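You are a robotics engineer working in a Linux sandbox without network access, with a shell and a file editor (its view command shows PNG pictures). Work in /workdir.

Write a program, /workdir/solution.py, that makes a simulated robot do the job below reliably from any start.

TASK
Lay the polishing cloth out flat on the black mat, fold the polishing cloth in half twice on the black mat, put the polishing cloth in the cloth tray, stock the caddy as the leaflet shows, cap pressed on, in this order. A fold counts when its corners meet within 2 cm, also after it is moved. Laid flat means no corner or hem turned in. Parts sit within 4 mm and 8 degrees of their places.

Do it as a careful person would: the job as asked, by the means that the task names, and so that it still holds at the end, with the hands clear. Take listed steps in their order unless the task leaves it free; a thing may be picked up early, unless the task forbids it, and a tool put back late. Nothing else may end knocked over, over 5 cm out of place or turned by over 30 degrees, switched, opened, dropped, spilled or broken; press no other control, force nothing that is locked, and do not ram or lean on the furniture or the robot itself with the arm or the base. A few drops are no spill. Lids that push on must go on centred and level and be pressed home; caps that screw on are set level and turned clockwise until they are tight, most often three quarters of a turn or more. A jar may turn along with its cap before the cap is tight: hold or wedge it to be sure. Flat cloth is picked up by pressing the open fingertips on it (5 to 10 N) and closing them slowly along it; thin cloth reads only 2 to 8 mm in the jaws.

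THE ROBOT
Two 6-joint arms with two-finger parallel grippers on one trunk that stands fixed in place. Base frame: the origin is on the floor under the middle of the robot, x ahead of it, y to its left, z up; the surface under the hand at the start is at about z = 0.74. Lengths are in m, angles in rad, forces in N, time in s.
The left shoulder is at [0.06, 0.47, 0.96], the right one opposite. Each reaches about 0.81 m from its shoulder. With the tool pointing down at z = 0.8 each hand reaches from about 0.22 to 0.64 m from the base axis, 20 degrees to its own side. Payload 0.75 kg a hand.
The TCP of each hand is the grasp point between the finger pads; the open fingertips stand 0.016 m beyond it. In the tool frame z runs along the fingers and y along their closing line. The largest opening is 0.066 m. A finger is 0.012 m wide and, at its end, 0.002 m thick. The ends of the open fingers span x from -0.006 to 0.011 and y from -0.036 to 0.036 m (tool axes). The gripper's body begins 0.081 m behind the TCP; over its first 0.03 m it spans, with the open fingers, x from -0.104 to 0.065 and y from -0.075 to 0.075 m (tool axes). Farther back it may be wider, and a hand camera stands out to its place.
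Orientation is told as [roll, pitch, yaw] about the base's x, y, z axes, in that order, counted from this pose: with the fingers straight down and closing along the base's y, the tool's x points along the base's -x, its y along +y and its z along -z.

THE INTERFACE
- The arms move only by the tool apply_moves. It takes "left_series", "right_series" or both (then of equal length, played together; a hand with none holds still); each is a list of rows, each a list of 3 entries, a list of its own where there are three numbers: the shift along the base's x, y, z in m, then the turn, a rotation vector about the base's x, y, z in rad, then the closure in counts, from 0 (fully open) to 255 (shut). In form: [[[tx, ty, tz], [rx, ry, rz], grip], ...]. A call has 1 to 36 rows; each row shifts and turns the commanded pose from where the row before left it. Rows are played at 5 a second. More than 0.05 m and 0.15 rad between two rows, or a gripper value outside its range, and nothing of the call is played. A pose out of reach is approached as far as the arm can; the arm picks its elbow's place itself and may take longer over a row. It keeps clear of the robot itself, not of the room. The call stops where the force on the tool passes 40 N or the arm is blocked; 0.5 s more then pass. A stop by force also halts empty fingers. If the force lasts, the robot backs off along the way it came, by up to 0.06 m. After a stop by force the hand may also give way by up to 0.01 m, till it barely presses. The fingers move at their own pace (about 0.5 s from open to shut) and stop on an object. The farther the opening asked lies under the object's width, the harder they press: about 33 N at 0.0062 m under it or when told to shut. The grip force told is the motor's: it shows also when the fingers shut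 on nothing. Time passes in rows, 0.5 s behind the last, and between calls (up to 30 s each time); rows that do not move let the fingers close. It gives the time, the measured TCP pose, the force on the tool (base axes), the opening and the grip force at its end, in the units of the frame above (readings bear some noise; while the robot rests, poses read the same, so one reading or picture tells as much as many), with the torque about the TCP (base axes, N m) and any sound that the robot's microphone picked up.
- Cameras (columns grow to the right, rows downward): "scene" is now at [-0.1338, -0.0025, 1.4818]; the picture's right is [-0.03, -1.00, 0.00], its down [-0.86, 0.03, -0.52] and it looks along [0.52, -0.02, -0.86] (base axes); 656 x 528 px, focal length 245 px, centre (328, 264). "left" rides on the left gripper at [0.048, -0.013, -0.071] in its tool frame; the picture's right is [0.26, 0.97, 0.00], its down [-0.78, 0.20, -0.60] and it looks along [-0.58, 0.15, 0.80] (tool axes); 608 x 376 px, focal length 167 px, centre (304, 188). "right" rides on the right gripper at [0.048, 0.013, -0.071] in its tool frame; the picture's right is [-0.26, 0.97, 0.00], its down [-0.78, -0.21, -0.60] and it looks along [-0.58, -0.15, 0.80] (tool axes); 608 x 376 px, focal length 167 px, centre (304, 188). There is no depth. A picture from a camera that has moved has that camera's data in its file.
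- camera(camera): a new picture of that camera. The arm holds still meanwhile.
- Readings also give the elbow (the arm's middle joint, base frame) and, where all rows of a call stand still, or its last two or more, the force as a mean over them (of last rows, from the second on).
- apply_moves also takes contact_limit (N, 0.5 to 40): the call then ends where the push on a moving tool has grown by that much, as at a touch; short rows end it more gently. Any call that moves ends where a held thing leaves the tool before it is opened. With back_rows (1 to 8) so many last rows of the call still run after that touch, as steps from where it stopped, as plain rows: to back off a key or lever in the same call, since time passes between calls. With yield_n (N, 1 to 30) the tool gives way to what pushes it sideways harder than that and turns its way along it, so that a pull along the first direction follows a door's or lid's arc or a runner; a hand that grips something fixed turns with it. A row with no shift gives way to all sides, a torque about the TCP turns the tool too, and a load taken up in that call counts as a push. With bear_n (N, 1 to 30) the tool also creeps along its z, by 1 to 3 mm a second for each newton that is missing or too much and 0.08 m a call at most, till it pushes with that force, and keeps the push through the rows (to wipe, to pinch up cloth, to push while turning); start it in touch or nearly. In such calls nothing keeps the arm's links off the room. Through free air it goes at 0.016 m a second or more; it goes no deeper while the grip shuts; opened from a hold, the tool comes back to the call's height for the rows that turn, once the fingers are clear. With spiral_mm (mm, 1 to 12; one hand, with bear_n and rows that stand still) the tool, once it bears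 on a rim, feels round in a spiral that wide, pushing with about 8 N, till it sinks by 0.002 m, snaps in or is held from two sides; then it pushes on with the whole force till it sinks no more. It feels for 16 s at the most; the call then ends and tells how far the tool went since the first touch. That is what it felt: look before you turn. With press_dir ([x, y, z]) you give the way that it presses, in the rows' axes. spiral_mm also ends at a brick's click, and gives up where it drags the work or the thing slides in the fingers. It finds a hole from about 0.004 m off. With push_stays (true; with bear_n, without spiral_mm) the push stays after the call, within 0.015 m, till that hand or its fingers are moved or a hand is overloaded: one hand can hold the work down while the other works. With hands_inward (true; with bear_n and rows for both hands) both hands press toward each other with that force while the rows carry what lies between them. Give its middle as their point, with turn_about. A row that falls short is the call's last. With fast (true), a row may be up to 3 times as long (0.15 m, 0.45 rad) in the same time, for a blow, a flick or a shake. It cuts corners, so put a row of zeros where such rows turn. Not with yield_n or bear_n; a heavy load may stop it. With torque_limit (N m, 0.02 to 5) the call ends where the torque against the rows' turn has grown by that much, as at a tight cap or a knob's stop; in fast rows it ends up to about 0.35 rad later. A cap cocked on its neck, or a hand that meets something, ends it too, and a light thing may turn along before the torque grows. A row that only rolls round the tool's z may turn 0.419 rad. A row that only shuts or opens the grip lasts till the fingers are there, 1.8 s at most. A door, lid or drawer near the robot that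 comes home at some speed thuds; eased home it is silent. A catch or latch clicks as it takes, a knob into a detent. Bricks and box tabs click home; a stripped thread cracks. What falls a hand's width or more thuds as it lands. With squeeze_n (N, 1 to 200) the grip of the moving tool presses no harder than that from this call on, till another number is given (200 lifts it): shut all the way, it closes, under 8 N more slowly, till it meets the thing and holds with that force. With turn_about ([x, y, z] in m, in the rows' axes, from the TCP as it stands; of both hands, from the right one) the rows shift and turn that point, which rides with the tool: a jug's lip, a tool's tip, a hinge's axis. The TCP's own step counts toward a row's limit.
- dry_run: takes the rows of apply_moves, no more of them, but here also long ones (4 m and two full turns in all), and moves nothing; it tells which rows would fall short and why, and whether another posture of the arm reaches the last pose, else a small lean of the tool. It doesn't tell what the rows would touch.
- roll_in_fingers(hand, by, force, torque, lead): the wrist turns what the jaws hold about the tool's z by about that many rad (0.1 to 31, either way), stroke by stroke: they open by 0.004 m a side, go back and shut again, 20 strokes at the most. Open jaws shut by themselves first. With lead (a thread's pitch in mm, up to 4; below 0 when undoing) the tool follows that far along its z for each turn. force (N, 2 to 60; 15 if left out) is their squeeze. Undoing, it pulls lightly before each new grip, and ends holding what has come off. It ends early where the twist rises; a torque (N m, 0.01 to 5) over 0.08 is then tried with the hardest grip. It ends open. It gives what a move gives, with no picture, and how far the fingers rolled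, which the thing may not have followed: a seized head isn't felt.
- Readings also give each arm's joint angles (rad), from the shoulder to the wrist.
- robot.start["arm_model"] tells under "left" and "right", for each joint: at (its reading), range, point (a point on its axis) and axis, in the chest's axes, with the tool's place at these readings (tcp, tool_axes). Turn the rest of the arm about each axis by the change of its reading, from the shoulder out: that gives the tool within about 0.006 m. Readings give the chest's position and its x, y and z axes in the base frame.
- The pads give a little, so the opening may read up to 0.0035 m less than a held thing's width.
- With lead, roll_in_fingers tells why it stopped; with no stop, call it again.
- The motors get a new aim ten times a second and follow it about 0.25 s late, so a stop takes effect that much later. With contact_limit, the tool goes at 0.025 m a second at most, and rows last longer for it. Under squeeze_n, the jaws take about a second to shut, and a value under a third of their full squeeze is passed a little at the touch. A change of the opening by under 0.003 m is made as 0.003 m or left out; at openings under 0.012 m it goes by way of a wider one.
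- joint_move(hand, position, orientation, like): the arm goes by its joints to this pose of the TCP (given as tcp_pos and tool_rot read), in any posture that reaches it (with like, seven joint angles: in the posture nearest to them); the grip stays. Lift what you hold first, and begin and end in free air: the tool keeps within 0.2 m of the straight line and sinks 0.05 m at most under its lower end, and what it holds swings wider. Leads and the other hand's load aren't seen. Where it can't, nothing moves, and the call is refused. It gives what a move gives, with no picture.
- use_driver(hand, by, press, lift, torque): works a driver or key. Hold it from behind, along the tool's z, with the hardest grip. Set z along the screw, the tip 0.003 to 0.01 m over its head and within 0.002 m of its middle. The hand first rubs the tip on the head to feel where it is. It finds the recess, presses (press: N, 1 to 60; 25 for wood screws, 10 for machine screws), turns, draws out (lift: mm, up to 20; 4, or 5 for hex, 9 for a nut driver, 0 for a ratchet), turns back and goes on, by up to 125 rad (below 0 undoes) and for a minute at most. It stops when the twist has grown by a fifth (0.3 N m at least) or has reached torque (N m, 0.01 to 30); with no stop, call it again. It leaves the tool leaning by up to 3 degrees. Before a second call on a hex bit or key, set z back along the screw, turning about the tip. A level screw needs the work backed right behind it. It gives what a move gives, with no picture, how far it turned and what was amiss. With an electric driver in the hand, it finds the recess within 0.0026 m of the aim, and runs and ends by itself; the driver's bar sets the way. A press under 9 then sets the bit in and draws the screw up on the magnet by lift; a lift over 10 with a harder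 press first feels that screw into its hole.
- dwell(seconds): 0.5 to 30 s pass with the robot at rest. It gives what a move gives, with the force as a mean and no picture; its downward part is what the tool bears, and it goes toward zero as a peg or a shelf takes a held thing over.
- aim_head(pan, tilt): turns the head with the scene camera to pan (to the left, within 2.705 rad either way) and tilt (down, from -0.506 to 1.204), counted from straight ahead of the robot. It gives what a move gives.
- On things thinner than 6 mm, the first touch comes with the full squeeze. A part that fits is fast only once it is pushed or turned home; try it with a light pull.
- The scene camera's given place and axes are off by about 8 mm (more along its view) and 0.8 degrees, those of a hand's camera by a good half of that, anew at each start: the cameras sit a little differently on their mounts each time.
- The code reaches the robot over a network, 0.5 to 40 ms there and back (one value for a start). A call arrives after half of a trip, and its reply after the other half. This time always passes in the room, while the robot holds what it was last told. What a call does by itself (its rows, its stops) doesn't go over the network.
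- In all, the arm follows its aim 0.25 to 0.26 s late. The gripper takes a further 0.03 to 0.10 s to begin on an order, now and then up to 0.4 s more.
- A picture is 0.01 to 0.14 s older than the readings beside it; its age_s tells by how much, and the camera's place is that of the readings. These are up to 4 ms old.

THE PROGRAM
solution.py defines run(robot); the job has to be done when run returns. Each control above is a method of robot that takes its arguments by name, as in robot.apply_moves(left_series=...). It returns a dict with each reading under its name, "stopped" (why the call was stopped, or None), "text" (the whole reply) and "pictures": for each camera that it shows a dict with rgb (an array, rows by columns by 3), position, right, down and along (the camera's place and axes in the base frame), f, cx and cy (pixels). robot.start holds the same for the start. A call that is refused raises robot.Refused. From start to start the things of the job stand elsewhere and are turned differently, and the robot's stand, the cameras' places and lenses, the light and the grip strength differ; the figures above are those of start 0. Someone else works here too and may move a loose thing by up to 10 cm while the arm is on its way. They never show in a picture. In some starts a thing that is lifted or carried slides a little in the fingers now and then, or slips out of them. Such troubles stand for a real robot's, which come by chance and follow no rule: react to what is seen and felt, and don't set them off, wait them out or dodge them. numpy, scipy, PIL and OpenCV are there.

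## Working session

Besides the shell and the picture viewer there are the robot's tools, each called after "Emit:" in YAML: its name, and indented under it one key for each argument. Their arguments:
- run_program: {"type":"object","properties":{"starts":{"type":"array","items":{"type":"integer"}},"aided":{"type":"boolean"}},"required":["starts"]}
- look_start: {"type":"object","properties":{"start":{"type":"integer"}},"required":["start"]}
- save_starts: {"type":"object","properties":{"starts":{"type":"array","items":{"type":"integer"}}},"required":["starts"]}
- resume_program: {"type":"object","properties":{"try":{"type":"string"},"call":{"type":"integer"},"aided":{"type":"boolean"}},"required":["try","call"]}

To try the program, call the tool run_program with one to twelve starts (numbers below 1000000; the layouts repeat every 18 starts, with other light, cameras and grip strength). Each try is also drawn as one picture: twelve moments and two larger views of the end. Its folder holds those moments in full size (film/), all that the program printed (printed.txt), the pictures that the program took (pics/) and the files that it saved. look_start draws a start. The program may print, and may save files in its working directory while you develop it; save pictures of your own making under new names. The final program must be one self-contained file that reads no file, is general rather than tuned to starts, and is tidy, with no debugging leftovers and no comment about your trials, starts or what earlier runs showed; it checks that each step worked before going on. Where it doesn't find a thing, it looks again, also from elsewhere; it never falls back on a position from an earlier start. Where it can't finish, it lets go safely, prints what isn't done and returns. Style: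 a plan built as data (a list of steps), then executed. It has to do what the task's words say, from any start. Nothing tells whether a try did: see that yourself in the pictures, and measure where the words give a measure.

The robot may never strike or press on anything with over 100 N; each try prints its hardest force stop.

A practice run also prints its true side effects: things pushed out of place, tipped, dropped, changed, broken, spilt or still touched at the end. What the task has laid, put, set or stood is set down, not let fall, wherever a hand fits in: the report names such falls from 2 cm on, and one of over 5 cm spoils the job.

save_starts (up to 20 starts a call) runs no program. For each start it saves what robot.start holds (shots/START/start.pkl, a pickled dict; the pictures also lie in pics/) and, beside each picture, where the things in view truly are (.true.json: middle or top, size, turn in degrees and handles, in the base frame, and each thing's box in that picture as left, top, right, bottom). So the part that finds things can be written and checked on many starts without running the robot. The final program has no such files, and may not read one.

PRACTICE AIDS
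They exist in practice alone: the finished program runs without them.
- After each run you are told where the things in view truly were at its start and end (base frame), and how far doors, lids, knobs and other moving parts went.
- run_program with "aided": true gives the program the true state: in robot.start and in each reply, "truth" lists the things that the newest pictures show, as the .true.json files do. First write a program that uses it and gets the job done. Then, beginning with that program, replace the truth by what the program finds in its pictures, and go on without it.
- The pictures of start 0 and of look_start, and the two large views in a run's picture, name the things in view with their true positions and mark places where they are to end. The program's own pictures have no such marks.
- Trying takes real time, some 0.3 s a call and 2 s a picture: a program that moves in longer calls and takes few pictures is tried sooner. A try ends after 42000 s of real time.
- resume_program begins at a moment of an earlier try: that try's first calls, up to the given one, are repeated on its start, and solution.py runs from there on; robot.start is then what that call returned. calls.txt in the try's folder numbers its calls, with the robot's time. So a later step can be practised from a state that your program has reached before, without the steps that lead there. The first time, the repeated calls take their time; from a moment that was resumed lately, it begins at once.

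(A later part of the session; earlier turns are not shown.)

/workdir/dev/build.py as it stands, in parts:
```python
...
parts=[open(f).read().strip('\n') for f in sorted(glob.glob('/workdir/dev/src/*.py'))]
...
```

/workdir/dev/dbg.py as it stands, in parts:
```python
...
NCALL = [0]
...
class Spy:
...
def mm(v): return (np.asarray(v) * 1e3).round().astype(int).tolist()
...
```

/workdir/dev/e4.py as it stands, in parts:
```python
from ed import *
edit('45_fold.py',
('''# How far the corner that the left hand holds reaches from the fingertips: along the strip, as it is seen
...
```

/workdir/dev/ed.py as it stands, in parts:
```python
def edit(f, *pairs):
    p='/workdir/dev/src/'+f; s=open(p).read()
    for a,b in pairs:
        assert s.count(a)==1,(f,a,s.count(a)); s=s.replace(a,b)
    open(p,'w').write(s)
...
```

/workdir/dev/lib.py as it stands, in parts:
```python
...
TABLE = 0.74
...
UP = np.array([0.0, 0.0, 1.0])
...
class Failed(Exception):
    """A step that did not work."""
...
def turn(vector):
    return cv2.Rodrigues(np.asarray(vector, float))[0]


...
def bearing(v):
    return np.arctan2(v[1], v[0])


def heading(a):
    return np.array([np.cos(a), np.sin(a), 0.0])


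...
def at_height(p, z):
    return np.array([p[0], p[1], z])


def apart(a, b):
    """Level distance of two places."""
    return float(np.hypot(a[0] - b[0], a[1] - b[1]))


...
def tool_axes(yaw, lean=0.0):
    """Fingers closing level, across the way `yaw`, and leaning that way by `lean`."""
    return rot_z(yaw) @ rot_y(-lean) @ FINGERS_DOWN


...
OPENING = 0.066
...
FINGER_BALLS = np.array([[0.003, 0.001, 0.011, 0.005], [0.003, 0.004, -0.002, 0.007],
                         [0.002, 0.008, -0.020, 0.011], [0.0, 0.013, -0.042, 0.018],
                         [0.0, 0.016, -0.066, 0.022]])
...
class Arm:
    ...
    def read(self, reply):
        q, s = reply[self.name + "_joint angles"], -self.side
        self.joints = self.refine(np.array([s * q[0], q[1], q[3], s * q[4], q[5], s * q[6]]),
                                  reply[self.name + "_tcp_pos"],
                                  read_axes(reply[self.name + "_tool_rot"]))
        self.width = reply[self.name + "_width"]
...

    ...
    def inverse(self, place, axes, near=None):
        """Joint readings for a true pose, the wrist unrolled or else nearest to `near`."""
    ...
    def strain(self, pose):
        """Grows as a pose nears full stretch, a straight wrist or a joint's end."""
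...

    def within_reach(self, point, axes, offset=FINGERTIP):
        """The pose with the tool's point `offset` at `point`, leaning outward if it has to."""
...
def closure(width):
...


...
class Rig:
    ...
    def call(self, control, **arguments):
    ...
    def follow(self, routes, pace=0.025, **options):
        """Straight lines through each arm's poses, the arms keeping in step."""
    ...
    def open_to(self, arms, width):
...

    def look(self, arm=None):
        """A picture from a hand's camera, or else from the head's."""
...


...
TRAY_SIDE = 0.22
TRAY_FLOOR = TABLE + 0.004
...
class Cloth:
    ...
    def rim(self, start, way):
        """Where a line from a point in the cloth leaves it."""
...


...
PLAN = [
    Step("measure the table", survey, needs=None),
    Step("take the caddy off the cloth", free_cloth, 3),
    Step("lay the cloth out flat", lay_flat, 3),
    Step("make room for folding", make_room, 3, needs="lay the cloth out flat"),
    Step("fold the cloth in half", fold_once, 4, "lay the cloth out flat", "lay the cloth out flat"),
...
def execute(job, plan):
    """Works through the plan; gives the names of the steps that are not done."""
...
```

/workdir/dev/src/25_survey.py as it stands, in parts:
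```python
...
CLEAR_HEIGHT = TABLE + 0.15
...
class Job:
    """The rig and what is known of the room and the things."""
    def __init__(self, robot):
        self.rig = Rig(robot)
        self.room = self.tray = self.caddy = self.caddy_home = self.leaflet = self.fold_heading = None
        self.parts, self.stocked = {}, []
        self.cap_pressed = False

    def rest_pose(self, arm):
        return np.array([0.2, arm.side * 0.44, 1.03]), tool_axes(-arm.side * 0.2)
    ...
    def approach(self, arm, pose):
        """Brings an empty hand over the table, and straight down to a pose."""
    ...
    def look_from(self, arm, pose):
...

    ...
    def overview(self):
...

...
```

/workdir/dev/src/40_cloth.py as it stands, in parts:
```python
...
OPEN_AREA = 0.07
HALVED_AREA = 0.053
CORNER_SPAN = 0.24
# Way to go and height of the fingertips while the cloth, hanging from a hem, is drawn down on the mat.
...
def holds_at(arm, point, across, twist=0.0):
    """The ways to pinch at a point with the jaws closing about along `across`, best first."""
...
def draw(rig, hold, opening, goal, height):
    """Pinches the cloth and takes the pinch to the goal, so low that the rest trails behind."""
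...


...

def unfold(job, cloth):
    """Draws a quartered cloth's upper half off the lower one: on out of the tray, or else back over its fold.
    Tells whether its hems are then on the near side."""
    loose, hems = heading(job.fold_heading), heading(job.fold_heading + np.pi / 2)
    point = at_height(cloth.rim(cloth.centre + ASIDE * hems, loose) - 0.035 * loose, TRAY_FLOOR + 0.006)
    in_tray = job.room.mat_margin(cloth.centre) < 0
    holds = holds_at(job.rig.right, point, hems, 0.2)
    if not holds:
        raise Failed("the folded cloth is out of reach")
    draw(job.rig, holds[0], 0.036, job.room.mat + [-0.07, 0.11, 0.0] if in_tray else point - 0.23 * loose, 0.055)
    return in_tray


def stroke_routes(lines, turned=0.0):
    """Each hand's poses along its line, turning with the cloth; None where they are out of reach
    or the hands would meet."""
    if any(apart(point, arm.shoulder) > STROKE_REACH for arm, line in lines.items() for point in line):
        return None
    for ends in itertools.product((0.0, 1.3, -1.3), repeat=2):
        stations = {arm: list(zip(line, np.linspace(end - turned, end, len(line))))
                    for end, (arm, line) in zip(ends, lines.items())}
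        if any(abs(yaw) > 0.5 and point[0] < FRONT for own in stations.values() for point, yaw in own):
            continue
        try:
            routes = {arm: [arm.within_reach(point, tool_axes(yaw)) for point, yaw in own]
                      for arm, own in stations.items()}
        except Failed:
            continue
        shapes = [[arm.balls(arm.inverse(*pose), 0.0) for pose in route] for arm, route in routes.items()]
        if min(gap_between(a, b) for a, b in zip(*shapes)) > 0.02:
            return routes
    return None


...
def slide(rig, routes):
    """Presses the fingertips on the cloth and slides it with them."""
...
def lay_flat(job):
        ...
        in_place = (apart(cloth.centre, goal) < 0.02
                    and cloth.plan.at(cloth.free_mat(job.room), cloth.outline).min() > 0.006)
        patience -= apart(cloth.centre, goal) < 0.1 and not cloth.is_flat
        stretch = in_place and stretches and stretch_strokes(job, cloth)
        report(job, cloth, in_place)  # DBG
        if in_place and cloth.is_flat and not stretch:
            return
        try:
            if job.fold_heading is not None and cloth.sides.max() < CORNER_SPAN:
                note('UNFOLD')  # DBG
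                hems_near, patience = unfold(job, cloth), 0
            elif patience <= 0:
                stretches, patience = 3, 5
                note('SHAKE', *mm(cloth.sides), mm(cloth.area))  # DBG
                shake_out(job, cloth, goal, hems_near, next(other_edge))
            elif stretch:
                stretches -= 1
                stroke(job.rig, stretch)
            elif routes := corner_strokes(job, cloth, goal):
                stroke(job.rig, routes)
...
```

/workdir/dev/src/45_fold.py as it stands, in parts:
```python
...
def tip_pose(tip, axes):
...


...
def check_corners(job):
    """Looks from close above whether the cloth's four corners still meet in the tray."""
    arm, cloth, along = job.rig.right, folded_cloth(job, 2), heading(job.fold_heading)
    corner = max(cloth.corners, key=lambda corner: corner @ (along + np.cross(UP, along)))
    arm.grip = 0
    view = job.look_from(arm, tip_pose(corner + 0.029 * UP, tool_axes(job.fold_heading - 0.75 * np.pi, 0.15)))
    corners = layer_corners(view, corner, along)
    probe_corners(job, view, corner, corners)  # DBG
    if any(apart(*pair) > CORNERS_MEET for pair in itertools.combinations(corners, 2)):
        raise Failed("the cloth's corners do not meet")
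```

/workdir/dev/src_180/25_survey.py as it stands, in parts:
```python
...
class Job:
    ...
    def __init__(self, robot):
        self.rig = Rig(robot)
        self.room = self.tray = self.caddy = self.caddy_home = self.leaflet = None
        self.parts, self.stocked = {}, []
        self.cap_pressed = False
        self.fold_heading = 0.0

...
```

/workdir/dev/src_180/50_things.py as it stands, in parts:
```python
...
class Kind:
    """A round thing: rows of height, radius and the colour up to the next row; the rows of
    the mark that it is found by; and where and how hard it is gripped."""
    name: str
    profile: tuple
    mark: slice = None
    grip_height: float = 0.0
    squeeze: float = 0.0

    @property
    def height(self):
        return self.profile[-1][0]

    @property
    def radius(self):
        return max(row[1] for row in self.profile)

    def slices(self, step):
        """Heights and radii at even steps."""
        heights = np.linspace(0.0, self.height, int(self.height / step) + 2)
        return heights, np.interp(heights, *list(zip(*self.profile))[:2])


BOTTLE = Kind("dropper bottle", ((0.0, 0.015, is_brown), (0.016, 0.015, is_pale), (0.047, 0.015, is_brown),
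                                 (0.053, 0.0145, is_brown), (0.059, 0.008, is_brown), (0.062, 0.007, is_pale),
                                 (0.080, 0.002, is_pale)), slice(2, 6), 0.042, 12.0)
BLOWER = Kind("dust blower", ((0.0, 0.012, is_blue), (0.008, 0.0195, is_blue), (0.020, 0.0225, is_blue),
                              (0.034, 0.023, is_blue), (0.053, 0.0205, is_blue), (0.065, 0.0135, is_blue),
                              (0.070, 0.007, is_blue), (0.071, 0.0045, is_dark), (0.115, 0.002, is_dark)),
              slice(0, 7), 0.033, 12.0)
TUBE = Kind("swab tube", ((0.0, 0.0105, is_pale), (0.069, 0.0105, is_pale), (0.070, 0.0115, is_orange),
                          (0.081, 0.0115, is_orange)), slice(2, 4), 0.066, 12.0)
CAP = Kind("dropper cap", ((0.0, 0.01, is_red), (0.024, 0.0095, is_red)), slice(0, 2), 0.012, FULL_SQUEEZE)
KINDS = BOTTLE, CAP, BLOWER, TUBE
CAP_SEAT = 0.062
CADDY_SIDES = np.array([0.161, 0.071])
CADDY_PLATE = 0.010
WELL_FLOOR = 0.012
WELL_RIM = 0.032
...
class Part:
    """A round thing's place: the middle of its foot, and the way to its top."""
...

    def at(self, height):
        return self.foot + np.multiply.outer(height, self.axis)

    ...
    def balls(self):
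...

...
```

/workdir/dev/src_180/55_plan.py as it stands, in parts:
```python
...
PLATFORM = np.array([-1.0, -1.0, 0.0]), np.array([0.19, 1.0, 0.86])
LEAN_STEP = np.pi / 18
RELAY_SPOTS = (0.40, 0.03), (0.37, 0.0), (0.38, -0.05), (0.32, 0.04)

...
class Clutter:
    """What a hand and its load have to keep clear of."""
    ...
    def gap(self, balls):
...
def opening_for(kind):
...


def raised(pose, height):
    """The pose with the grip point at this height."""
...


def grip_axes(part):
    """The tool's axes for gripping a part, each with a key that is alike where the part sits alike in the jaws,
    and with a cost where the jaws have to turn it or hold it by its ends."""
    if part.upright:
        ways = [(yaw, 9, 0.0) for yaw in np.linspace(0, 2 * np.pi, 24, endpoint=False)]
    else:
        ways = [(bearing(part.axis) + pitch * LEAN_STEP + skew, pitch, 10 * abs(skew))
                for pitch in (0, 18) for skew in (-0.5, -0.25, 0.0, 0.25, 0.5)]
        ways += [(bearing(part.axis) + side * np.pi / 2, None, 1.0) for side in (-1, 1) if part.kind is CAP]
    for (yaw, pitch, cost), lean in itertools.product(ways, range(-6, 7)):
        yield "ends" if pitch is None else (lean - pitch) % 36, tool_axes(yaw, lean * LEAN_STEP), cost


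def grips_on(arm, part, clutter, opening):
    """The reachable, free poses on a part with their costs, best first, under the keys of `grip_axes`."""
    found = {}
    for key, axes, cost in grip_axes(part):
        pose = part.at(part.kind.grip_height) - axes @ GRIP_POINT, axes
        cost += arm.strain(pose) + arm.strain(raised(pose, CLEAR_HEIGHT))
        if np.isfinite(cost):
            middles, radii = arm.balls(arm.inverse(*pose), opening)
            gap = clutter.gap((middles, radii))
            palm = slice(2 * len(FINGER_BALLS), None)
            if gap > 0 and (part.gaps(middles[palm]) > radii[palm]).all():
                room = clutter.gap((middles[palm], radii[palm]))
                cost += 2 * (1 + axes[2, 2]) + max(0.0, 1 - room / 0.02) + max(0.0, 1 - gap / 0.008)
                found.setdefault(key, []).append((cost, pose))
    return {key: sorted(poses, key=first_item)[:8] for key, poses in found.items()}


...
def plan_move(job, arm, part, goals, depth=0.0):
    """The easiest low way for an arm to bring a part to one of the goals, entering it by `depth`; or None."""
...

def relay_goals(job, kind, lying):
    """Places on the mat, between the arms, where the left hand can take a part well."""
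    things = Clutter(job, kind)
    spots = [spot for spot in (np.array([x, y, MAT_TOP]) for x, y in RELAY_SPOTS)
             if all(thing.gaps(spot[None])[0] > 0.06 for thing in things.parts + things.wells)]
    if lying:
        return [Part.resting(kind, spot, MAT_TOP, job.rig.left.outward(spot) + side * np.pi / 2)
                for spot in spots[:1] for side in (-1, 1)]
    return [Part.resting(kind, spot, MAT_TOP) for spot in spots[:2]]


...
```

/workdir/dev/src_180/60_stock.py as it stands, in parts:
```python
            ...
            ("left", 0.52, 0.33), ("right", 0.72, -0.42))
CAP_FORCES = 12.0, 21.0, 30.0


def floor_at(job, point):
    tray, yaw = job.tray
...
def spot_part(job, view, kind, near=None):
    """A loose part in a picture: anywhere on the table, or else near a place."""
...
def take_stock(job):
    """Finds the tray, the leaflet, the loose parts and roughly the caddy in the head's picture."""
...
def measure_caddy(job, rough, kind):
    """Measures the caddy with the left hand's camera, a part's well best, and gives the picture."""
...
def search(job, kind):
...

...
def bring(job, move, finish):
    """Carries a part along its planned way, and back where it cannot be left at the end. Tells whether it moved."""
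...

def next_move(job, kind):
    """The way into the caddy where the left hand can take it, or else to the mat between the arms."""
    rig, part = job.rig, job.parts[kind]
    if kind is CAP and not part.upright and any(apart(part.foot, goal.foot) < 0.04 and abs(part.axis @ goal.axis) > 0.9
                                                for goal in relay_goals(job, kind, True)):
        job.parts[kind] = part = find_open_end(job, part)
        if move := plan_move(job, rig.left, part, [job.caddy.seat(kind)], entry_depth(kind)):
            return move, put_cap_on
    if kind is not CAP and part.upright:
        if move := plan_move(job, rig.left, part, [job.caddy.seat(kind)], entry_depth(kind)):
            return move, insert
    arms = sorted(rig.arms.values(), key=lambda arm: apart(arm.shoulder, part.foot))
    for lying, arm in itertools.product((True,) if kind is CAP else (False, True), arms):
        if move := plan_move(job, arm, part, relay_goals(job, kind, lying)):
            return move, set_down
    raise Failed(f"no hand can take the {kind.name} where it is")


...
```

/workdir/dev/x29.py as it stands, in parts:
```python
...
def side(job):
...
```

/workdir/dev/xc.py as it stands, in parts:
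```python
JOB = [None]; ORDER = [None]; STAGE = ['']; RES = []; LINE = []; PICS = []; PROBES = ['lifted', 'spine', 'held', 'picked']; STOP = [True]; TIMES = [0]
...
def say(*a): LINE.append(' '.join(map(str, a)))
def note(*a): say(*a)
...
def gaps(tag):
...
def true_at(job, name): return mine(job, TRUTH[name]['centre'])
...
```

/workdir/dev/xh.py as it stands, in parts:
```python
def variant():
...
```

```bash
cd /workdir/dev
cat > /tmp/e.py <<'E'
from ed import *
s=open('src/40_cloth.py').read()
a=s.index('def unfold(job'); b=s.index('def stroke_routes')
s=s[:a]+'''def draw_from_tray(job, cloth):
    """Draws the quartered cloth to the mat by its upper half. That undoes the last fold,
    and leaves the hems on the near side."""
    loose = heading(job.fold_heading)
    point = at_height(cloth.rim(cloth.centre, loose) - 0.035 * loose, TRAY_FLOOR + 0.006)
    holds = holds_at(job.rig.right, point, np.cross(UP, loose), 0.2)
    if not holds:
        raise Failed("the folded cloth is out of reach")
    draw(job.rig, holds[0], 0.036, job.room.mat + [-0.07, 0.11, 0.0], 0.055)


'''+s[b:]
open('src/40_cloth.py','w').write(s)
edit('40_cloth.py',
('''            if job.fold_heading is not None and cloth.sides.max() < CORNER_SPAN:
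                note('UNFOLD')  # DBG
                hems_near, patience = unfold(job, cloth), 0
''','''            if job.tray and apart(cloth.centre, job.tray[0]) < TRAY_SIDE / 2:
                hems_near, patience = True, 0
                note('UNFOLD')  # DBG
                draw_from_tray(job, cloth)
'''),
('HALVED_AREA = 0.053\n','HALVED_AREA = 0.05\n'))
edit('25_survey.py',
('self.leaflet = self.fold_heading = None','self.leaflet = None'),
('''        self.cap_pressed = False
''','''        self.cap_pressed = False
        self.fold_heading = 0.0
'''))
edit('45_fold.py',
('''    view = job.look_from(arm, tip_pose(corner + 0.029 * UP, tool_axes(job.fold_heading - 0.75 * np.pi, 0.15)))
''','''    view = job.look_from(arm, arm.within_reach(corner + 0.029 * UP, tool_axes(job.fold_heading - 0.75 * np.pi, 0.15)))
'''))
edit('55_plan.py',
('''def relay_goals(job''','''def plan_roll(job, part):
    """The arm, the tool's axes and the way for rolling a lying part toward more room."""
    clutter, across, options = Clutter(job, part.kind), np.cross(UP, part.axis), []
    away = max((across, -across), key=lambda way: sum(
        clutter.gap((np.array([part.ridge + far * way]), np.zeros(1))) for far in (0.03, 0.06, 0.09)))
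    for arm, yaw, lean in itertools.product(job.rig.arms.values(), np.arange(12) * np.pi / 6, (0.0, 0.3, 0.6, 0.9)):
        pose = tip_pose(part.ridge - 0.5 * part.kind.radius * away, tool_axes(yaw, lean))
        cost = arm.strain(pose) + arm.strain(raised(pose, CLEAR_HEIGHT)) + lean
        if np.isfinite(cost) and clutter.gap(arm.balls(arm.inverse(*pose), 0.0)) > 0.001:
            options.append((cost, arm, pose[1], away))
    if not options:
        raise Failed(f"no hand can reach the {part.kind.name} where it lies")
    return min(options, key=first_item)[1:]


def relay_goals(job'''))
edit('50_things.py',
('''    def at(self, height):
        return self.foot + np.mul''','''    @property
    def ridge(self):
        """The highest point of a lying part's body."""
        return self.at(0.35 * self.kind.height) + self.kind.radius * UP

    def at(self, height):
        return self.foot + np.mul'''))
edit('60_stock.py',
('''def next_move(job, kind):
    """The way into the caddy where the left hand can take it, or else to the mat between the arms."""''',
'''def roll_aside(job, part):
    """Rolls a lying part under the shut fingertips, away from what is beside it. Gives where it then lies."""
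    arm, axes, away = plan_roll(job, part)
    arm.grip = closure(0.004)
    job.approach(arm, tip_pose(part.ridge + 0.02 * UP + 0.01 * away, axes))
    for strokes_left in range(3, -1, -1):
        job.rig.call("dwell", seconds=1.0)
        seen = spot_part(job, job.rig.look(arm), part.kind, part.at(part.kind.grip_height) + 0.01 * away)
        probe_roll(job, part.kind, seen, axes)  # DBG
        if seen is None or seen.upright:
            raise Failed(f"the {part.kind.name} is not where it was")
        part = seen
        if strokes_left:
            slide(job.rig, {arm: [tip_pose(part.ridge + gone * part.kind.radius * away, axes) for gone in ROLL]})
    return part


def next_move(job, kind, rolls=3):
    """The way into the caddy where the left hand can take it, or else to the mat between the arms.
    A part that lies where the jaws have no room is rolled aside first."""'''),
('''    raise Failed(f"no hand can take the {kind.name} where it is")
''','''    if part.upright or not rolls:
        raise Failed(f"no hand can take the {kind.name} where it is")
    job.parts[kind] = roll_aside(job, part)
    return next_move(job, kind, rolls - 1)
'''),
('''CAP_FORCES = 12.0, 21.0, 30.0
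''','''CAP_FORCES = 12.0, 21.0, 30.0
# Where the fingertips begin and end a stroke that rolls a part, in its radii from its ridge.
ROLL = -0.5, 1.5
'''))
E
PYTHONPATH=. python3 /tmp/e.py
cat >> xc.py <<'E'
def probe_roll(job, kind, seen, axes):
    c = true_at(job, kind.name)
    say('R%d/%s' % (mm(c[1] - job.room.right), 'none' if seen is None else '%d,%d' % tuple(mm(seen.at(kind.height / 2) - c)[:2])))
E
cat > x73.py <<'E'
# one part is laid against the wall, then stocked
def main(robot):
    V = variant(); kind = (BOTTLE, TUBE, BLOWER, CAP, BOTTLE, TUBE)[V % 6]; say('V%d' % V, kind.name); rng = np.random.default_rng(V)
    try:
        job = JOB[0] = Job(Spy(robot)); execute(job, PLAN[:1]); rig = job.rig; R = rig.right
        measure_caddy(job, take_stock(job), kind); cl = Clutter(job, kind); wall = job.room.right
        def room_at(x): return min(min(p.gaps(np.array([[x + d, wall + y, TABLE + 0.02] for d in (-0.04, 0, 0.04) for y in (0.02, 0.06, 0.1, 0.14)])).min() for p in cl.parts), 0.05) - 0.05 * abs(x - 0.5)
        move = None
        for x in sorted(np.arange(0.3, 0.67, 0.02), key=room_at, reverse=True)[:8]:
            goals = [Part(kind, np.array([x, wall + 0.095, TABLE + kind.radius]) - kind.height / 2 * heading(a), heading(a)) for a in (0.0, np.pi)]
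            if move := plan_move(job, R, job.parts[kind], goals):
                if bring(job, move, set_down) or (move := plan_move(job, R, job.parts[kind], goals)) and bring(job, move, set_down): break
        p = move.goal.ridge; axes = tool_axes(-np.pi / 2, 0.9); R.grip = closure(0.012 if kind is CAP else 0.03)
        z = TABLE + 0.7 * kind.radius
        job.approach(R, tip_pose(np.array([p[0], p[1] + kind.radius + 0.015, z]), axes))
        rig.follow({R: [tip_pose(np.array([p[0], wall + 2 * kind.radius + 0.002, z]), axes)]}, 0.004); rig.call('dwell', seconds=2.0); job.overview()
        say('at', mm(x), mm(true_at(job, kind.name)[1] - wall), '@%d' % NCALL[0])
        for attempt in range(4):
            try:
                take_stock(job)
                if kind not in job.parts or attempt % 3 == 2: job.parts[kind] = search(job, kind)
                for _ in range(4):
                    move, finish = next_move(job, kind)
                    if bring(job, move, finish): say('FREED@%d' % NCALL[0]); return
            except Failed as e: say(e)
    finally: print(' | '.join(l for l in LINE if not l.startswith(('BT', 'SPIRAL'))))
E
cd .. && rm -f v/lock*; python3 dev/build.py dbg.py xh.py xc.py x73.py
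```

```text
(no output)
```

Emit:
run_program:
  starts: [762,765,769,771,772,760]
  aided: true

```text
start 762: the program ran to its end; ended at 179 s after 111 calls; force stops 2, the hardest at 53 N; side effects: none; picture: runs/184_start762/film.png
truly, at the start (base frame, m): polishing cloth middle [0.333, 0.284, 0.739], its own corners [[0.195, 0.444, 0.712], [0.194, 0.141, 0.707], [0.476, 0.131, 0.744], [0.481, 0.433, 0.741]], 100% lying open; black mat top [0.455, -0.05, 0.742], turned -90.0 degrees; cloth tray top [0.365, -0.395, 0.744], turned -90.0 degrees; cleaning caddy middle [0.591, 0.314, 0.756], turned 40.0 degrees; dropper bottle middle [0.611, -0.399, 0.78], turned -141.0 degrees; dust blower middle [0.501, -0.579, 0.797], turned -57.0 degrees; swab tube middle [0.602, -0.299, 0.78], turned -66.0 degrees; dropper cap middle [0.647, -0.464, 0.75], turned -48.0 degrees; cloth tray middle [0.365, -0.395, 0.752], turned -90.0 degrees
truly, at the end (base frame, m): polishing cloth middle [0.333, 0.284, 0.739], its own corners [[0.195, 0.444, 0.712], [0.194, 0.141, 0.707], [0.476, 0.131, 0.744], [0.481, 0.433, 0.741]], 100% lying open; black mat top [0.455, -0.05, 0.742], turned -90.0 degrees; cloth tray top [0.389, -0.446, 0.744], turned -88.0 degrees; cleaning caddy middle [0.591, 0.314, 0.756], turned 40.0 degrees; dropper bottle middle [0.611, -0.399, 0.78], turned -141.0 degrees; dust blower middle [0.501, -0.579, 0.797], turned -57.0 degrees; swab tube middle [0.374, -0.578, 0.751], turned 167.0 degrees; dropper cap middle [0.647, -0.464, 0.75], turned -48.0 degrees; cloth tray middle [0.389, -0.446, 0.752], turned -88.0 degrees
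   [call 62 stopped: stopped in row 17 (right hand): the force on the tool passed its limit at 42 N (the readings are from after the stop); the commanded pose is now the m]
   [call 104 stopped: stopped in row 5 (right hand): the force on the tool passed its limit at 53 N (the readings are from after the stop); the commanded pose is now the me]
V5 swab tube | at 380 71 @66 | the swab tube is not where it was | the swab tube is not where it was | a hand struck something | the swab tube is not where it was

start 765: the program ran to its end; ended at 111 s after 79 calls; force stops 0; side effects: none; picture: runs/184_start765/film.png
truly, at the start (base frame, m): polishing cloth middle [0.35, 0.335, 0.74], its own corners [[0.223, 0.517, 0.741], [0.19, 0.22, 0.706], [0.468, 0.161, 0.743], [0.521, 0.458, 0.741]], 100% lying open; black mat top [0.455, -0.05, 0.742], turned -90.0 degrees; cloth tray top [0.394, -0.402, 0.744], turned -95.0 degrees; cleaning caddy middle [0.578, 0.24, 0.756], turned -138.0 degrees; dropper bottle middle [0.579, -0.333, 0.78], turned -178.0 degrees; dust blower middle [0.579, -0.467, 0.797], turned 62.0 degrees; swab tube middle [0.652, -0.556, 0.78], turned -134.0 degrees; dropper cap middle [0.582, -0.547, 0.75], turned -125.0 degrees; cloth tray middle [0.394, -0.402, 0.752], turned -95.0 degrees
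truly, at the end (base frame, m): polishing cloth middle [0.35, 0.335, 0.74], its own corners [[0.223, 0.517, 0.741], [0.19, 0.22, 0.706], [0.468, 0.161, 0.743], [0.521, 0.458, 0.741]], 100% lying open; black mat top [0.455, -0.05, 0.742], turned -90.0 degrees; cloth tray top [0.401, -0.49, 0.744], turned -95.0 degrees; cleaning caddy middle [0.578, 0.24, 0.756], turned -138.0 degrees; dropper bottle middle [0.579, -0.333, 0.78], turned -178.0 degrees; dust blower middle [0.579, -0.467, 0.797], turned 62.0 degrees; swab tube middle [0.652, -0.556, 0.78], turned -134.0 degrees; dropper cap middle [0.462, -0.621, 0.75], turned -83.0 degrees; cloth tray middle [0.401, -0.49, 0.752], turned -95.0 degrees
V3 dropper cap | at 460 26 @70 | no hand can reach the dropper cap where it lies | no hand can reach the dropper cap where it lies | no hand can reach the dropper cap where it lies | no hand can reach the dropper cap where it lies

start 769: the program ran to its end; ended at 204 s after 131 calls; force stops 0; side effects: none; picture: runs/184_start769/film.png
truly, at the start (base frame, m): polishing cloth middle [0.355, 0.367, 0.74], its own corners [[0.24, 0.557, 0.741], [0.191, 0.264, 0.702], [0.462, 0.185, 0.742], [0.533, 0.479, 0.741]], 100% lying open; black mat top [0.455, -0.05, 0.742], turned -90.0 degrees; cloth tray top [0.408, -0.308, 0.745], turned 87.0 degrees; cleaning caddy middle [0.537, 0.284, 0.756], turned -101.0 degrees; dropper bottle middle [0.512, -0.464, 0.78], turned 158.0 degrees; dust blower middle [0.656, -0.552, 0.797], turned 6.0 degrees; swab tube middle [0.441, -0.505, 0.78], turned -87.0 degrees; dropper cap middle [0.684, -0.435, 0.75], turned 91.0 degrees; cloth tray middle [0.408, -0.308, 0.753], turned 87.0 degrees
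truly, at the end (base frame, m): polishing cloth middle [0.355, 0.367, 0.74], its own corners [[0.24, 0.557, 0.741], [0.191, 0.264, 0.702], [0.462, 0.185, 0.742], [0.533, 0.479, 0.741]], 100% lying open; black mat top [0.455, -0.05, 0.742], turned -90.0 degrees; cloth tray top [0.408, -0.308, 0.745], turned 87.0 degrees; cleaning caddy middle [0.537, 0.284, 0.756], turned -101.0 degrees; dropper bottle middle [0.529, -0.547, 0.756], turned -94.0 degrees; dust blower middle [0.656, -0.552, 0.797], turned 6.0 degrees; swab tube middle [0.441, -0.505, 0.78], turned -87.0 degrees; dropper cap middle [0.684, -0.435, 0.75], turned 91.0 degrees; cloth tray middle [0.408, -0.308, 0.753], turned 87.0 degrees
V0 dropper bottle | at 540 24 @65 | R24/none | the dropper bottle is not where it was | R24/none | the dropper bottle is not where it was | R24/-18,-11 | R45/none | the dropper bottle is not where it was | R45/-4,-10 | R72/-5,-6 | R108/none | the dropper bottle is not where it was

start 771: the program ran to its end; ended at 110 s after 75 calls; force stops 0; side effects: none; picture: runs/184_start771/film.png
truly, at the start (base frame, m): polishing cloth middle [0.346, 0.282, 0.74], its own corners [[0.213, 0.46, 0.741], [0.192, 0.161, 0.704], [0.47, 0.111, 0.744], [0.513, 0.411, 0.741]], 100% lying open; black mat top [0.455, -0.05, 0.742], turned -90.0 degrees; cloth tray top [0.393, -0.436, 0.744], turned -88.0 degrees; cleaning caddy middle [0.597, 0.25, 0.756], turned 102.0 degrees; dropper bottle middle [0.652, -0.333, 0.78], turned -154.0 degrees; dust blower middle [0.711, -0.5, 0.797], turned -66.0 degrees; swab tube middle [0.629, -0.405, 0.78], turned 26.0 degrees; dropper cap middle [0.553, -0.335, 0.75], turned 77.0 degrees; cloth tray middle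 [0.393, -0.436, 0.752], turned -88.0 degrees
truly, at the end (base frame, m): polishing cloth middle [0.346, 0.282, 0.74], its own corners [[0.213, 0.46, 0.741], [0.192, 0.161, 0.704], [0.47, 0.111, 0.744], [0.513, 0.411, 0.741]], 100% lying open; black mat top [0.455, -0.05, 0.742], turned -90.0 degrees; cloth tray top [0.417, -0.518, 0.744], turned -89.0 degrees; cleaning caddy middle [0.597, 0.25, 0.756], turned 102.0 degrees; dropper bottle middle [0.652, -0.333, 0.78], turned -154.0 degrees; dust blower middle [0.711, -0.5, 0.797], turned -66.0 degrees; swab tube middle [0.503, -0.638, 0.751], turned -88.0 degrees; dropper cap middle [0.553, -0.335, 0.75], turned 77.0 degrees; cloth tray middle [0.417, -0.518, 0.752], turned -89.0 degrees
V1 swab tube | at 500 10 @66 | no hand can reach the swab tube where it lies | no hand can reach the swab tube where it lies | no hand can reach the swab tube where it lies | no hand can reach the swab tube where it lies

start 772: the program ran to its end; ended at 136 s after 91 calls; force stops 0; side effects: none; picture: runs/184_start772/film.png
truly, at the start (base frame, m): polishing cloth middle [0.349, 0.298, 0.741], its own corners [[0.213, 0.473, 0.741], [0.188, 0.173, 0.714], [0.477, 0.131, 0.744], [0.514, 0.428, 0.741]], 100% lying open; black mat top [0.455, -0.05, 0.742], turned -90.0 degrees; cloth tray top [0.378, -0.414, 0.744], turned -90.0 degrees; cleaning caddy middle [0.566, 0.367, 0.756], turned -122.0 degrees; dropper bottle middle [0.564, -0.343, 0.78], turned -120.0 degrees; dust blower middle [0.555, -0.435, 0.797], turned -102.0 degrees; swab tube middle [0.662, -0.397, 0.78], turned -64.0 degrees; dropper cap middle [0.672, -0.5, 0.75], turned 95.0 degrees; cloth tray middle [0.378,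 -0.414, 0.752], turned -90.0 degrees
truly, at the end (base frame, m): polishing cloth middle [0.349, 0.298, 0.741], its own corners [[0.213, 0.473, 0.741], [0.188, 0.173, 0.714], [0.477, 0.131, 0.744], [0.514, 0.428, 0.741]], 100% lying open; black mat top [0.455, -0.05, 0.742], turned -90.0 degrees; cloth tray top [0.364, -0.503, 0.744], turned -97.0 degrees; cleaning caddy middle [0.566, 0.367, 0.756], turned -122.0 degrees; dropper bottle middle [0.509, -0.634, 0.756], turned -90.0 degrees; dust blower middle [0.573, -0.361, 0.763], turned 75.0 degrees; swab tube middle [0.662, -0.397, 0.78], turned -64.0 degrees; dropper cap middle [0.672, -0.5, 0.75], turned 95.0 degrees; cloth tray middle [0.364, -0.503, 0.752], turned -97.0 degrees
V4 dropper bottle | at 500 9 @66 | the dropper bottle is not where it was | the dropper bottle is not where it was | no hand can reach the dropper bottle where it lies | the dropper bottle is not where it was

start 760: the program ran to its end; ended at 268 s after 201 calls; force stops 0; side effects: none; picture: runs/184_start760/film.png
truly, at the start (base frame, m): polishing cloth middle [0.359, 0.364, 0.74], its own corners [[0.184, 0.476, 0.708], [0.245, 0.184, 0.741], [0.538, 0.256, 0.742], [0.463, 0.548, 0.741]], 100% lying open; black mat top [0.455, -0.05, 0.742], turned -90.0 degrees; cloth tray top [0.405, -0.406, 0.744], turned -100.0 degrees; cleaning caddy middle [0.551, 0.295, 0.756], turned 95.0 degrees; dropper bottle middle [0.582, -0.495, 0.78], turned 120.0 degrees; dust blower middle [0.616, -0.421, 0.797], turned -32.0 degrees; swab tube middle [0.551, -0.568, 0.78], turned 48.0 degrees; dropper cap middle [0.608, -0.346, 0.75], turned 62.0 degrees; cloth tray middle [0.405, -0.406, 0.752], turned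 -100.0 degrees
truly, at the end (base frame, m): polishing cloth middle [0.359, 0.364, 0.74], its own corners [[0.184, 0.476, 0.708], [0.245, 0.184, 0.741], [0.538, 0.256, 0.742], [0.463, 0.548, 0.741]], 100% lying open; black mat top [0.455, -0.05, 0.742], turned -90.0 degrees; cloth tray top [0.397, -0.37, 0.744], turned -90.0 degrees; cleaning caddy middle [0.551, 0.295, 0.756], turned 95.0 degrees; dropper bottle middle [0.582, -0.495, 0.78], turned 120.0 degrees; dust blower middle [0.432, -0.575, 0.764], turned -91.0 degrees; swab tube middle [0.551, -0.568, 0.78], turned 48.0 degrees; dropper cap middle [0.608, -0.346, 0.75], turned 62.0 degrees; cloth tray middle [0.397, -0.37, 0.752], turned -90.0 degrees
V2 dust blower | at 420 22 @64 | R22/-7,-3 | R33/-5,-4 | R45/-1,3 | R54/-2,3 | R54/-2,2 | R66/-1,2 | R77/-1,2 | R89/-1,2 | R89/-46,11 | R111/-1,1 | R134/-3,-1 | R143/-3,0 | no hand can take the dust blower where it is | R143/-3,0 | R74/none | the dust blower is not where it was | a place is out of reach | a place is out of reach
```

```bash
cd /workdir && awk '$1>=66 && $1<=108' runs/184_start762/poses.txt | cut -c1-130 | sed 's/L \[.*\] R/R/'; ls runs/184_start762/pics | grep png | tail -12 | tr '\n' ' '; ls runs/184_start769/pics | grep png | tail -14 | tr '\n' ' '
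```

```text
68 apply_moves ['right_series'] R [338, -474, 893] [-2. -0.  0.]
69 apply_moves ['right_series'] R [343, -555, 801] [1. 0. 1.]
70 dwell ['seconds'] R [343, -555, 800] [ 1. -1.  1.]
72 apply_moves ['right_series'] R [343, -479, 901] [-3. -0. -0.]
73 apply_moves ['right_series'] R [200, -441, 1032] [ 2. -0.  2.]
75 apply_moves ['right_series'] R [337, -473, 895] [-3.  1. -0.]
76 apply_moves ['right_series'] R [342, -554, 799] [1. 0. 1.]
77 dwell ['seconds'] R [342, -554, 798] [2. 1. 2.]
79 apply_moves ['right_series'] R [341, -480, 903] [-2.  0. -0.]
80 apply_moves ['right_series'] R [351, -475, 898] [ 2. -0. -1.]
81 apply_moves ['right_series'] R [351, -561, 831] [1. 1. 0.]
82 dwell ['seconds'] R [351, -561, 831] [ 0. -0.  1.]
84 apply_moves ['right_series'] R [348, -483, 902] [ 2. -0. -1.]
85 apply_moves ['right_series'] R [342, -477, 894] [-3. -0. -1.]
86 apply_moves ['right_series'] R [343, -551, 801] [0. 1. 2.]
87 dwell ['seconds'] R [343, -551, 800] [1. 0. 1.]
89 apply_moves ['right_series'] R [342, -480, 902] [-2. -0. -0.]
90 apply_moves ['right_series'] R [201, -440, 1032] [ 2. -0.  2.]
92 apply_moves ['right_series'] R [555, -435, 943] [-4.  1. -1.]
93 apply_moves ['right_series'] R [557, -434, 951] [5. 0. 2.]
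94 dwell ['seconds'] R [557, -434, 951] [6. 0. 0.]
96 apply_moves ['right_series'] R [393, -476, 962] [3. 1. 1.]
97 apply_moves ['right_series'] R [389, -528, 953] [-3.  1.  0.]
98 dwell ['seconds'] R [389, -528, 953] [-2.  1. -1.]
100 apply_moves ['right_series'] R [336, -478, 901] [ 2.  1. -0.]
101 apply_moves ['right_series'] R [333, -550, 800] [0. 0. 2.]
102 dwell ['seconds'] R [333, -550, 799] [ 1. -1.  1.]
104 apply_moves ['right_series'] R [345, -557, 776] [ 1. -1.  4.]
105 apply_moves ['right_series'] R [344, -480, 899] [-3. -0. -1.]
106 apply_moves ['right_series'] R [200, -438, 1030] [-1. -1. -2.]
108 apply_moves ['right_series'] R [338, -474, 896] [-2.  1. -1.]
081_scene.png 086_right.png 090_scene.png 095_right.png 101_right.png 107_right.png 111_scene.png 115_right.png 120_right.png 125_right.png 129_scene.png 133_right.png 078_scene.png 079_scene.png 084_right.png 088_scene.png 093_right.png 097_scene.png 101_right.png 106_right.png 121_right.png 125_scene.png 129_right.png 134_right.png 145_right.png 155_right.png 
```

```bash
cd /workdir/dev && cat > /tmp/e.py <<'E'
from ed import *
edit('55_plan.py',
('''        pose = tip_pose(part.ridge - 0.5 * part.kind.radius * away, tool_axes(yaw, lean))
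        cost = arm.strain(pose) + arm.strain(raised(pose, CLEAR_HEIGHT)) + lean
        if np.isfinite(cost) and clutter.gap(arm.balls(arm.inverse(*pose), 0.0)) > 0.001:
            options.append((cost, arm, pose[1], away))
''','''        pose = tip_pose(part.ridge, tool_axes(bearing(-away) + skew, lean))
        cost = arm.strain(pose) + arm.strain(raised(pose, CLEAR_HEIGHT)) + lean + abs(skew)
        if np.isfinite(cost):
            middles, radii = arm.balls(arm.inverse(*pose), 0.0)
            if all(clutter.gap((middles[PALM] + gone * part.kind.radius * away, radii[PALM])) > 0 for gone in ROLL):
                options.append((cost, arm, pose[1], away))
'''),
('''    for arm, yaw, lean in itertools.product(job.rig.arms.values(), np.arange(12) * np.pi / 6, (0.0, 0.3, 0.6, 0.9)):''',
'''    skews = 0.0, -0.4, 0.4, np.pi
    for arm, skew, lean in itertools.product(job.rig.arms.values(), skews, np.arange(0.0, 1.1, 0.1)):'''),
('tool_axes(bearing(-away) + skew, lean))','tool_axes(bearing(-away) + skew, lean * np.sign(np.cos(skew))))'),
('''            palm = slice(2 * len(FINGER_BALLS), None)
            if gap > 0 and (part.gaps(middles[palm]) > radii[palm]).all():
                room = clutter.gap((middles[palm], radii[palm]))
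''','''            if gap > 0 and (part.gaps(middles[PALM]) > radii[PALM]).all():
                room = clutter.gap((middles[PALM], radii[PALM]))
'''),
('''LEAN_STEP = np.pi / 18
''','''PALM = slice(2 * len(FINGER_BALLS), None)
LEAN_STEP = np.pi / 18
# Where the fingertips begin and end a stroke that rolls a part, in its radii from its ridge.
ROLL = -0.5, 1.5
'''))
s=open('src/60_stock.py').read()
a=s.index('def roll_aside'); b=s.index('def next_move')
s=s[:a]+'''def roll_aside(job, part):
    """Rolls a lying part a little under the shut fingertips, away from what is beside it. Gives where it then lies."""
    rig, kind = job.rig, part.kind
    arm, axes, away = plan_roll(job, part)

    def sight(near):
        rig.open_to([arm], OPENING)
        rig.follow({arm: [tip_pose(near + 0.035 * UP + 0.015 * away, axes)]})
        rig.call("dwell", seconds=1.0)
        seen = spot_part(job, rig.look(arm), kind, near + (kind.grip_height - RIDGE * kind.height) * part.axis)
        probe_roll(job, kind, seen, axes)  # DBG
        if seen is None or seen.upright:
            raise Failed(f"the {kind.name} is not where it was")
        return seen

    job.approach(arm, tip_pose(part.ridge + 0.04 * UP + 0.02 * away, axes))
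    ridge = sight(part.ridge).ridge
    rig.open_to([arm], 0.004)
    slide(rig, {arm: [tip_pose(ridge + gone * kind.radius * away, axes) for gone in ROLL]})
    return sight(ridge + kind.radius * away)


'''+s[b:]
open('src/60_stock.py','w').write(s)
edit('60_stock.py',('''# Where the fingertips begin and end a stroke that rolls a part, in its radii from its ridge.
ROLL = -0.5, 1.5
''',''),('rolls=3','rolls=4'))
edit('50_things.py',('0.35 * self.kind.height','RIDGE * self.kind.height'),('CAP_SEAT = 0.062\n','CAP_SEAT = 0.062\n# Each part is at its widest at this share of its height.\nRIDGE = 0.35\n'))
edit('55_plan.py',
('''        ways = [(yaw, 9, 0.0) for yaw in np.linspace(0, 2 * np.pi, 24, endpoint=False)]
    else:
        ways = [(bearing(part.axis) + pitch * LEAN_STEP + skew, pitch, 10 * abs(skew))
                for pitch in (0, 18) for skew in (-0.5, -0.25, 0.0, 0.25, 0.5)]
        ways += [(bearing(part.axis) + side * np.pi / 2, None, 1.0) for side in (-1, 1) if part.kind is CAP]
    for (yaw, pitch, cost), lean in itertools.product(ways, range(-6, 7)):
        yield "ends" if pitch is None else (lean - pitch) % 36, tool_axes(yaw, lean * LEAN_STEP), cost
''','''        ways = [(yaw, 9, 0.0, 0.0) for yaw in np.linspace(0, 2 * np.pi, 24, endpoint=False)]
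    else:
        most = (part.kind.radius - 0.008) / (opening_for(part.kind) / 2)
        ways = [(bearing(part.axis) + pitch * LEAN_STEP + skew, pitch, roll, 10 * abs(skew) + 6 * bool(roll))
                for pitch in (0, 18) for skew in (-0.5, -0.25, 0.0, 0.25, 0.5) for roll in (0.0, -most, most)]
        ways += [(bearing(part.axis) + side * np.pi / 2, None, 0.0, 1.0) for side in (-1, 1) if part.kind is CAP]
    for (yaw, pitch, roll, cost), lean in itertools.product(ways, range(-6, 7)):
        key = "ends" if pitch is None else (lean - pitch) % 36
        yield key, turn(roll * part.axis) @ tool_axes(yaw, lean * LEAN_STEP), cost
'''),
('and with a cost where the jaws have to turn it or hold it by its ends.','and with a cost where the jaws have to turn it, are rolled round it or hold it by its ends.'))
E
PYTHONPATH=. python3 /tmp/e.py
cat > x73.py <<'E'
# one part is laid against the wall, then stocked
def main(robot):
    V = variant(); kind = (BOTTLE, TUBE, BLOWER, CAP, BOTTLE, TUBE)[V % 6]; say('V%d' % V, kind.name); rng = np.random.default_rng(V)
    try:
        job = JOB[0] = Job(Spy(robot)); execute(job, PLAN[:1]); rig = job.rig; R = rig.right
        measure_caddy(job, take_stock(job), kind); cl = Clutter(job, kind); wall = job.room.right
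        z = TABLE + max(0.7 * kind.radius, 0.008); axes = tool_axes(-np.pi / 2, 0.72 - 5 * kind.radius)
        def room_at(x):
            js = [R.inverse(*tip_pose(np.array([x, wall + y, z + 0.002]), axes)) for y in (0.05, 0.08, 0.12)]
            if any(j is None for j in js): return -1
            return min([cl.gap(R.balls(j, 0.03)) for j in js] + [0.002] + [p.gaps(np.array([[x + d, wall + y, TABLE + 0.02] for d in (-0.04, 0, 0.04) for y in (0.02, 0.06, 0.1)])).min() - 0.025 for p in cl.parts]) - 0.005 * abs(x - 0.5)
        move = None
        for x in sorted(np.arange(0.3, 0.67, 0.01), key=room_at, reverse=True)[:8]:
            goals = [Part(kind, np.array([x, wall + 0.09, TABLE + kind.radius]) - kind.height * 0.4 * heading(a), heading(a)) for a in (0.0, np.pi)]
            if move := plan_move(job, R, job.parts[kind], goals):
                if bring(job, move, set_down) or (move := plan_move(job, R, job.parts[kind], goals)) and bring(job, move, set_down): break
        R.grip = closure(0.012 if kind is CAP else 0.03)
        job.approach(R, tip_pose(np.array([x, wall + 0.1 + kind.radius, z]), axes))
        rig.follow({R: [tip_pose(np.array([x, wall + 2 * kind.radius + 0.004, z]), axes)]}, 0.004); rig.call('dwell', seconds=2.0); job.overview()
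        say('at', mm(x), mm(room_at(x)), mm(true_at(job, kind.name)[1] - wall), '@%d' % NCALL[0])
        for attempt in range(6):
            try:
                take_stock(job)
                if kind not in job.parts or attempt % 3 == 2: job.parts[kind] = search(job, kind)
                for _ in range(4):
                    move, finish = next_move(job, kind)
                    if bring(job, move, finish): say('FREED@%d' % NCALL[0]); return
            except Failed as e: say(str(e)[-22:])
    finally: print(' | '.join(l for l in LINE if not l.startswith(('BT', 'SPIRAL'))))
E
cd .. && rm -f v/lock*; python3 dev/build.py dbg.py xh.py xc.py x73.py
```

```text
(no output)
```

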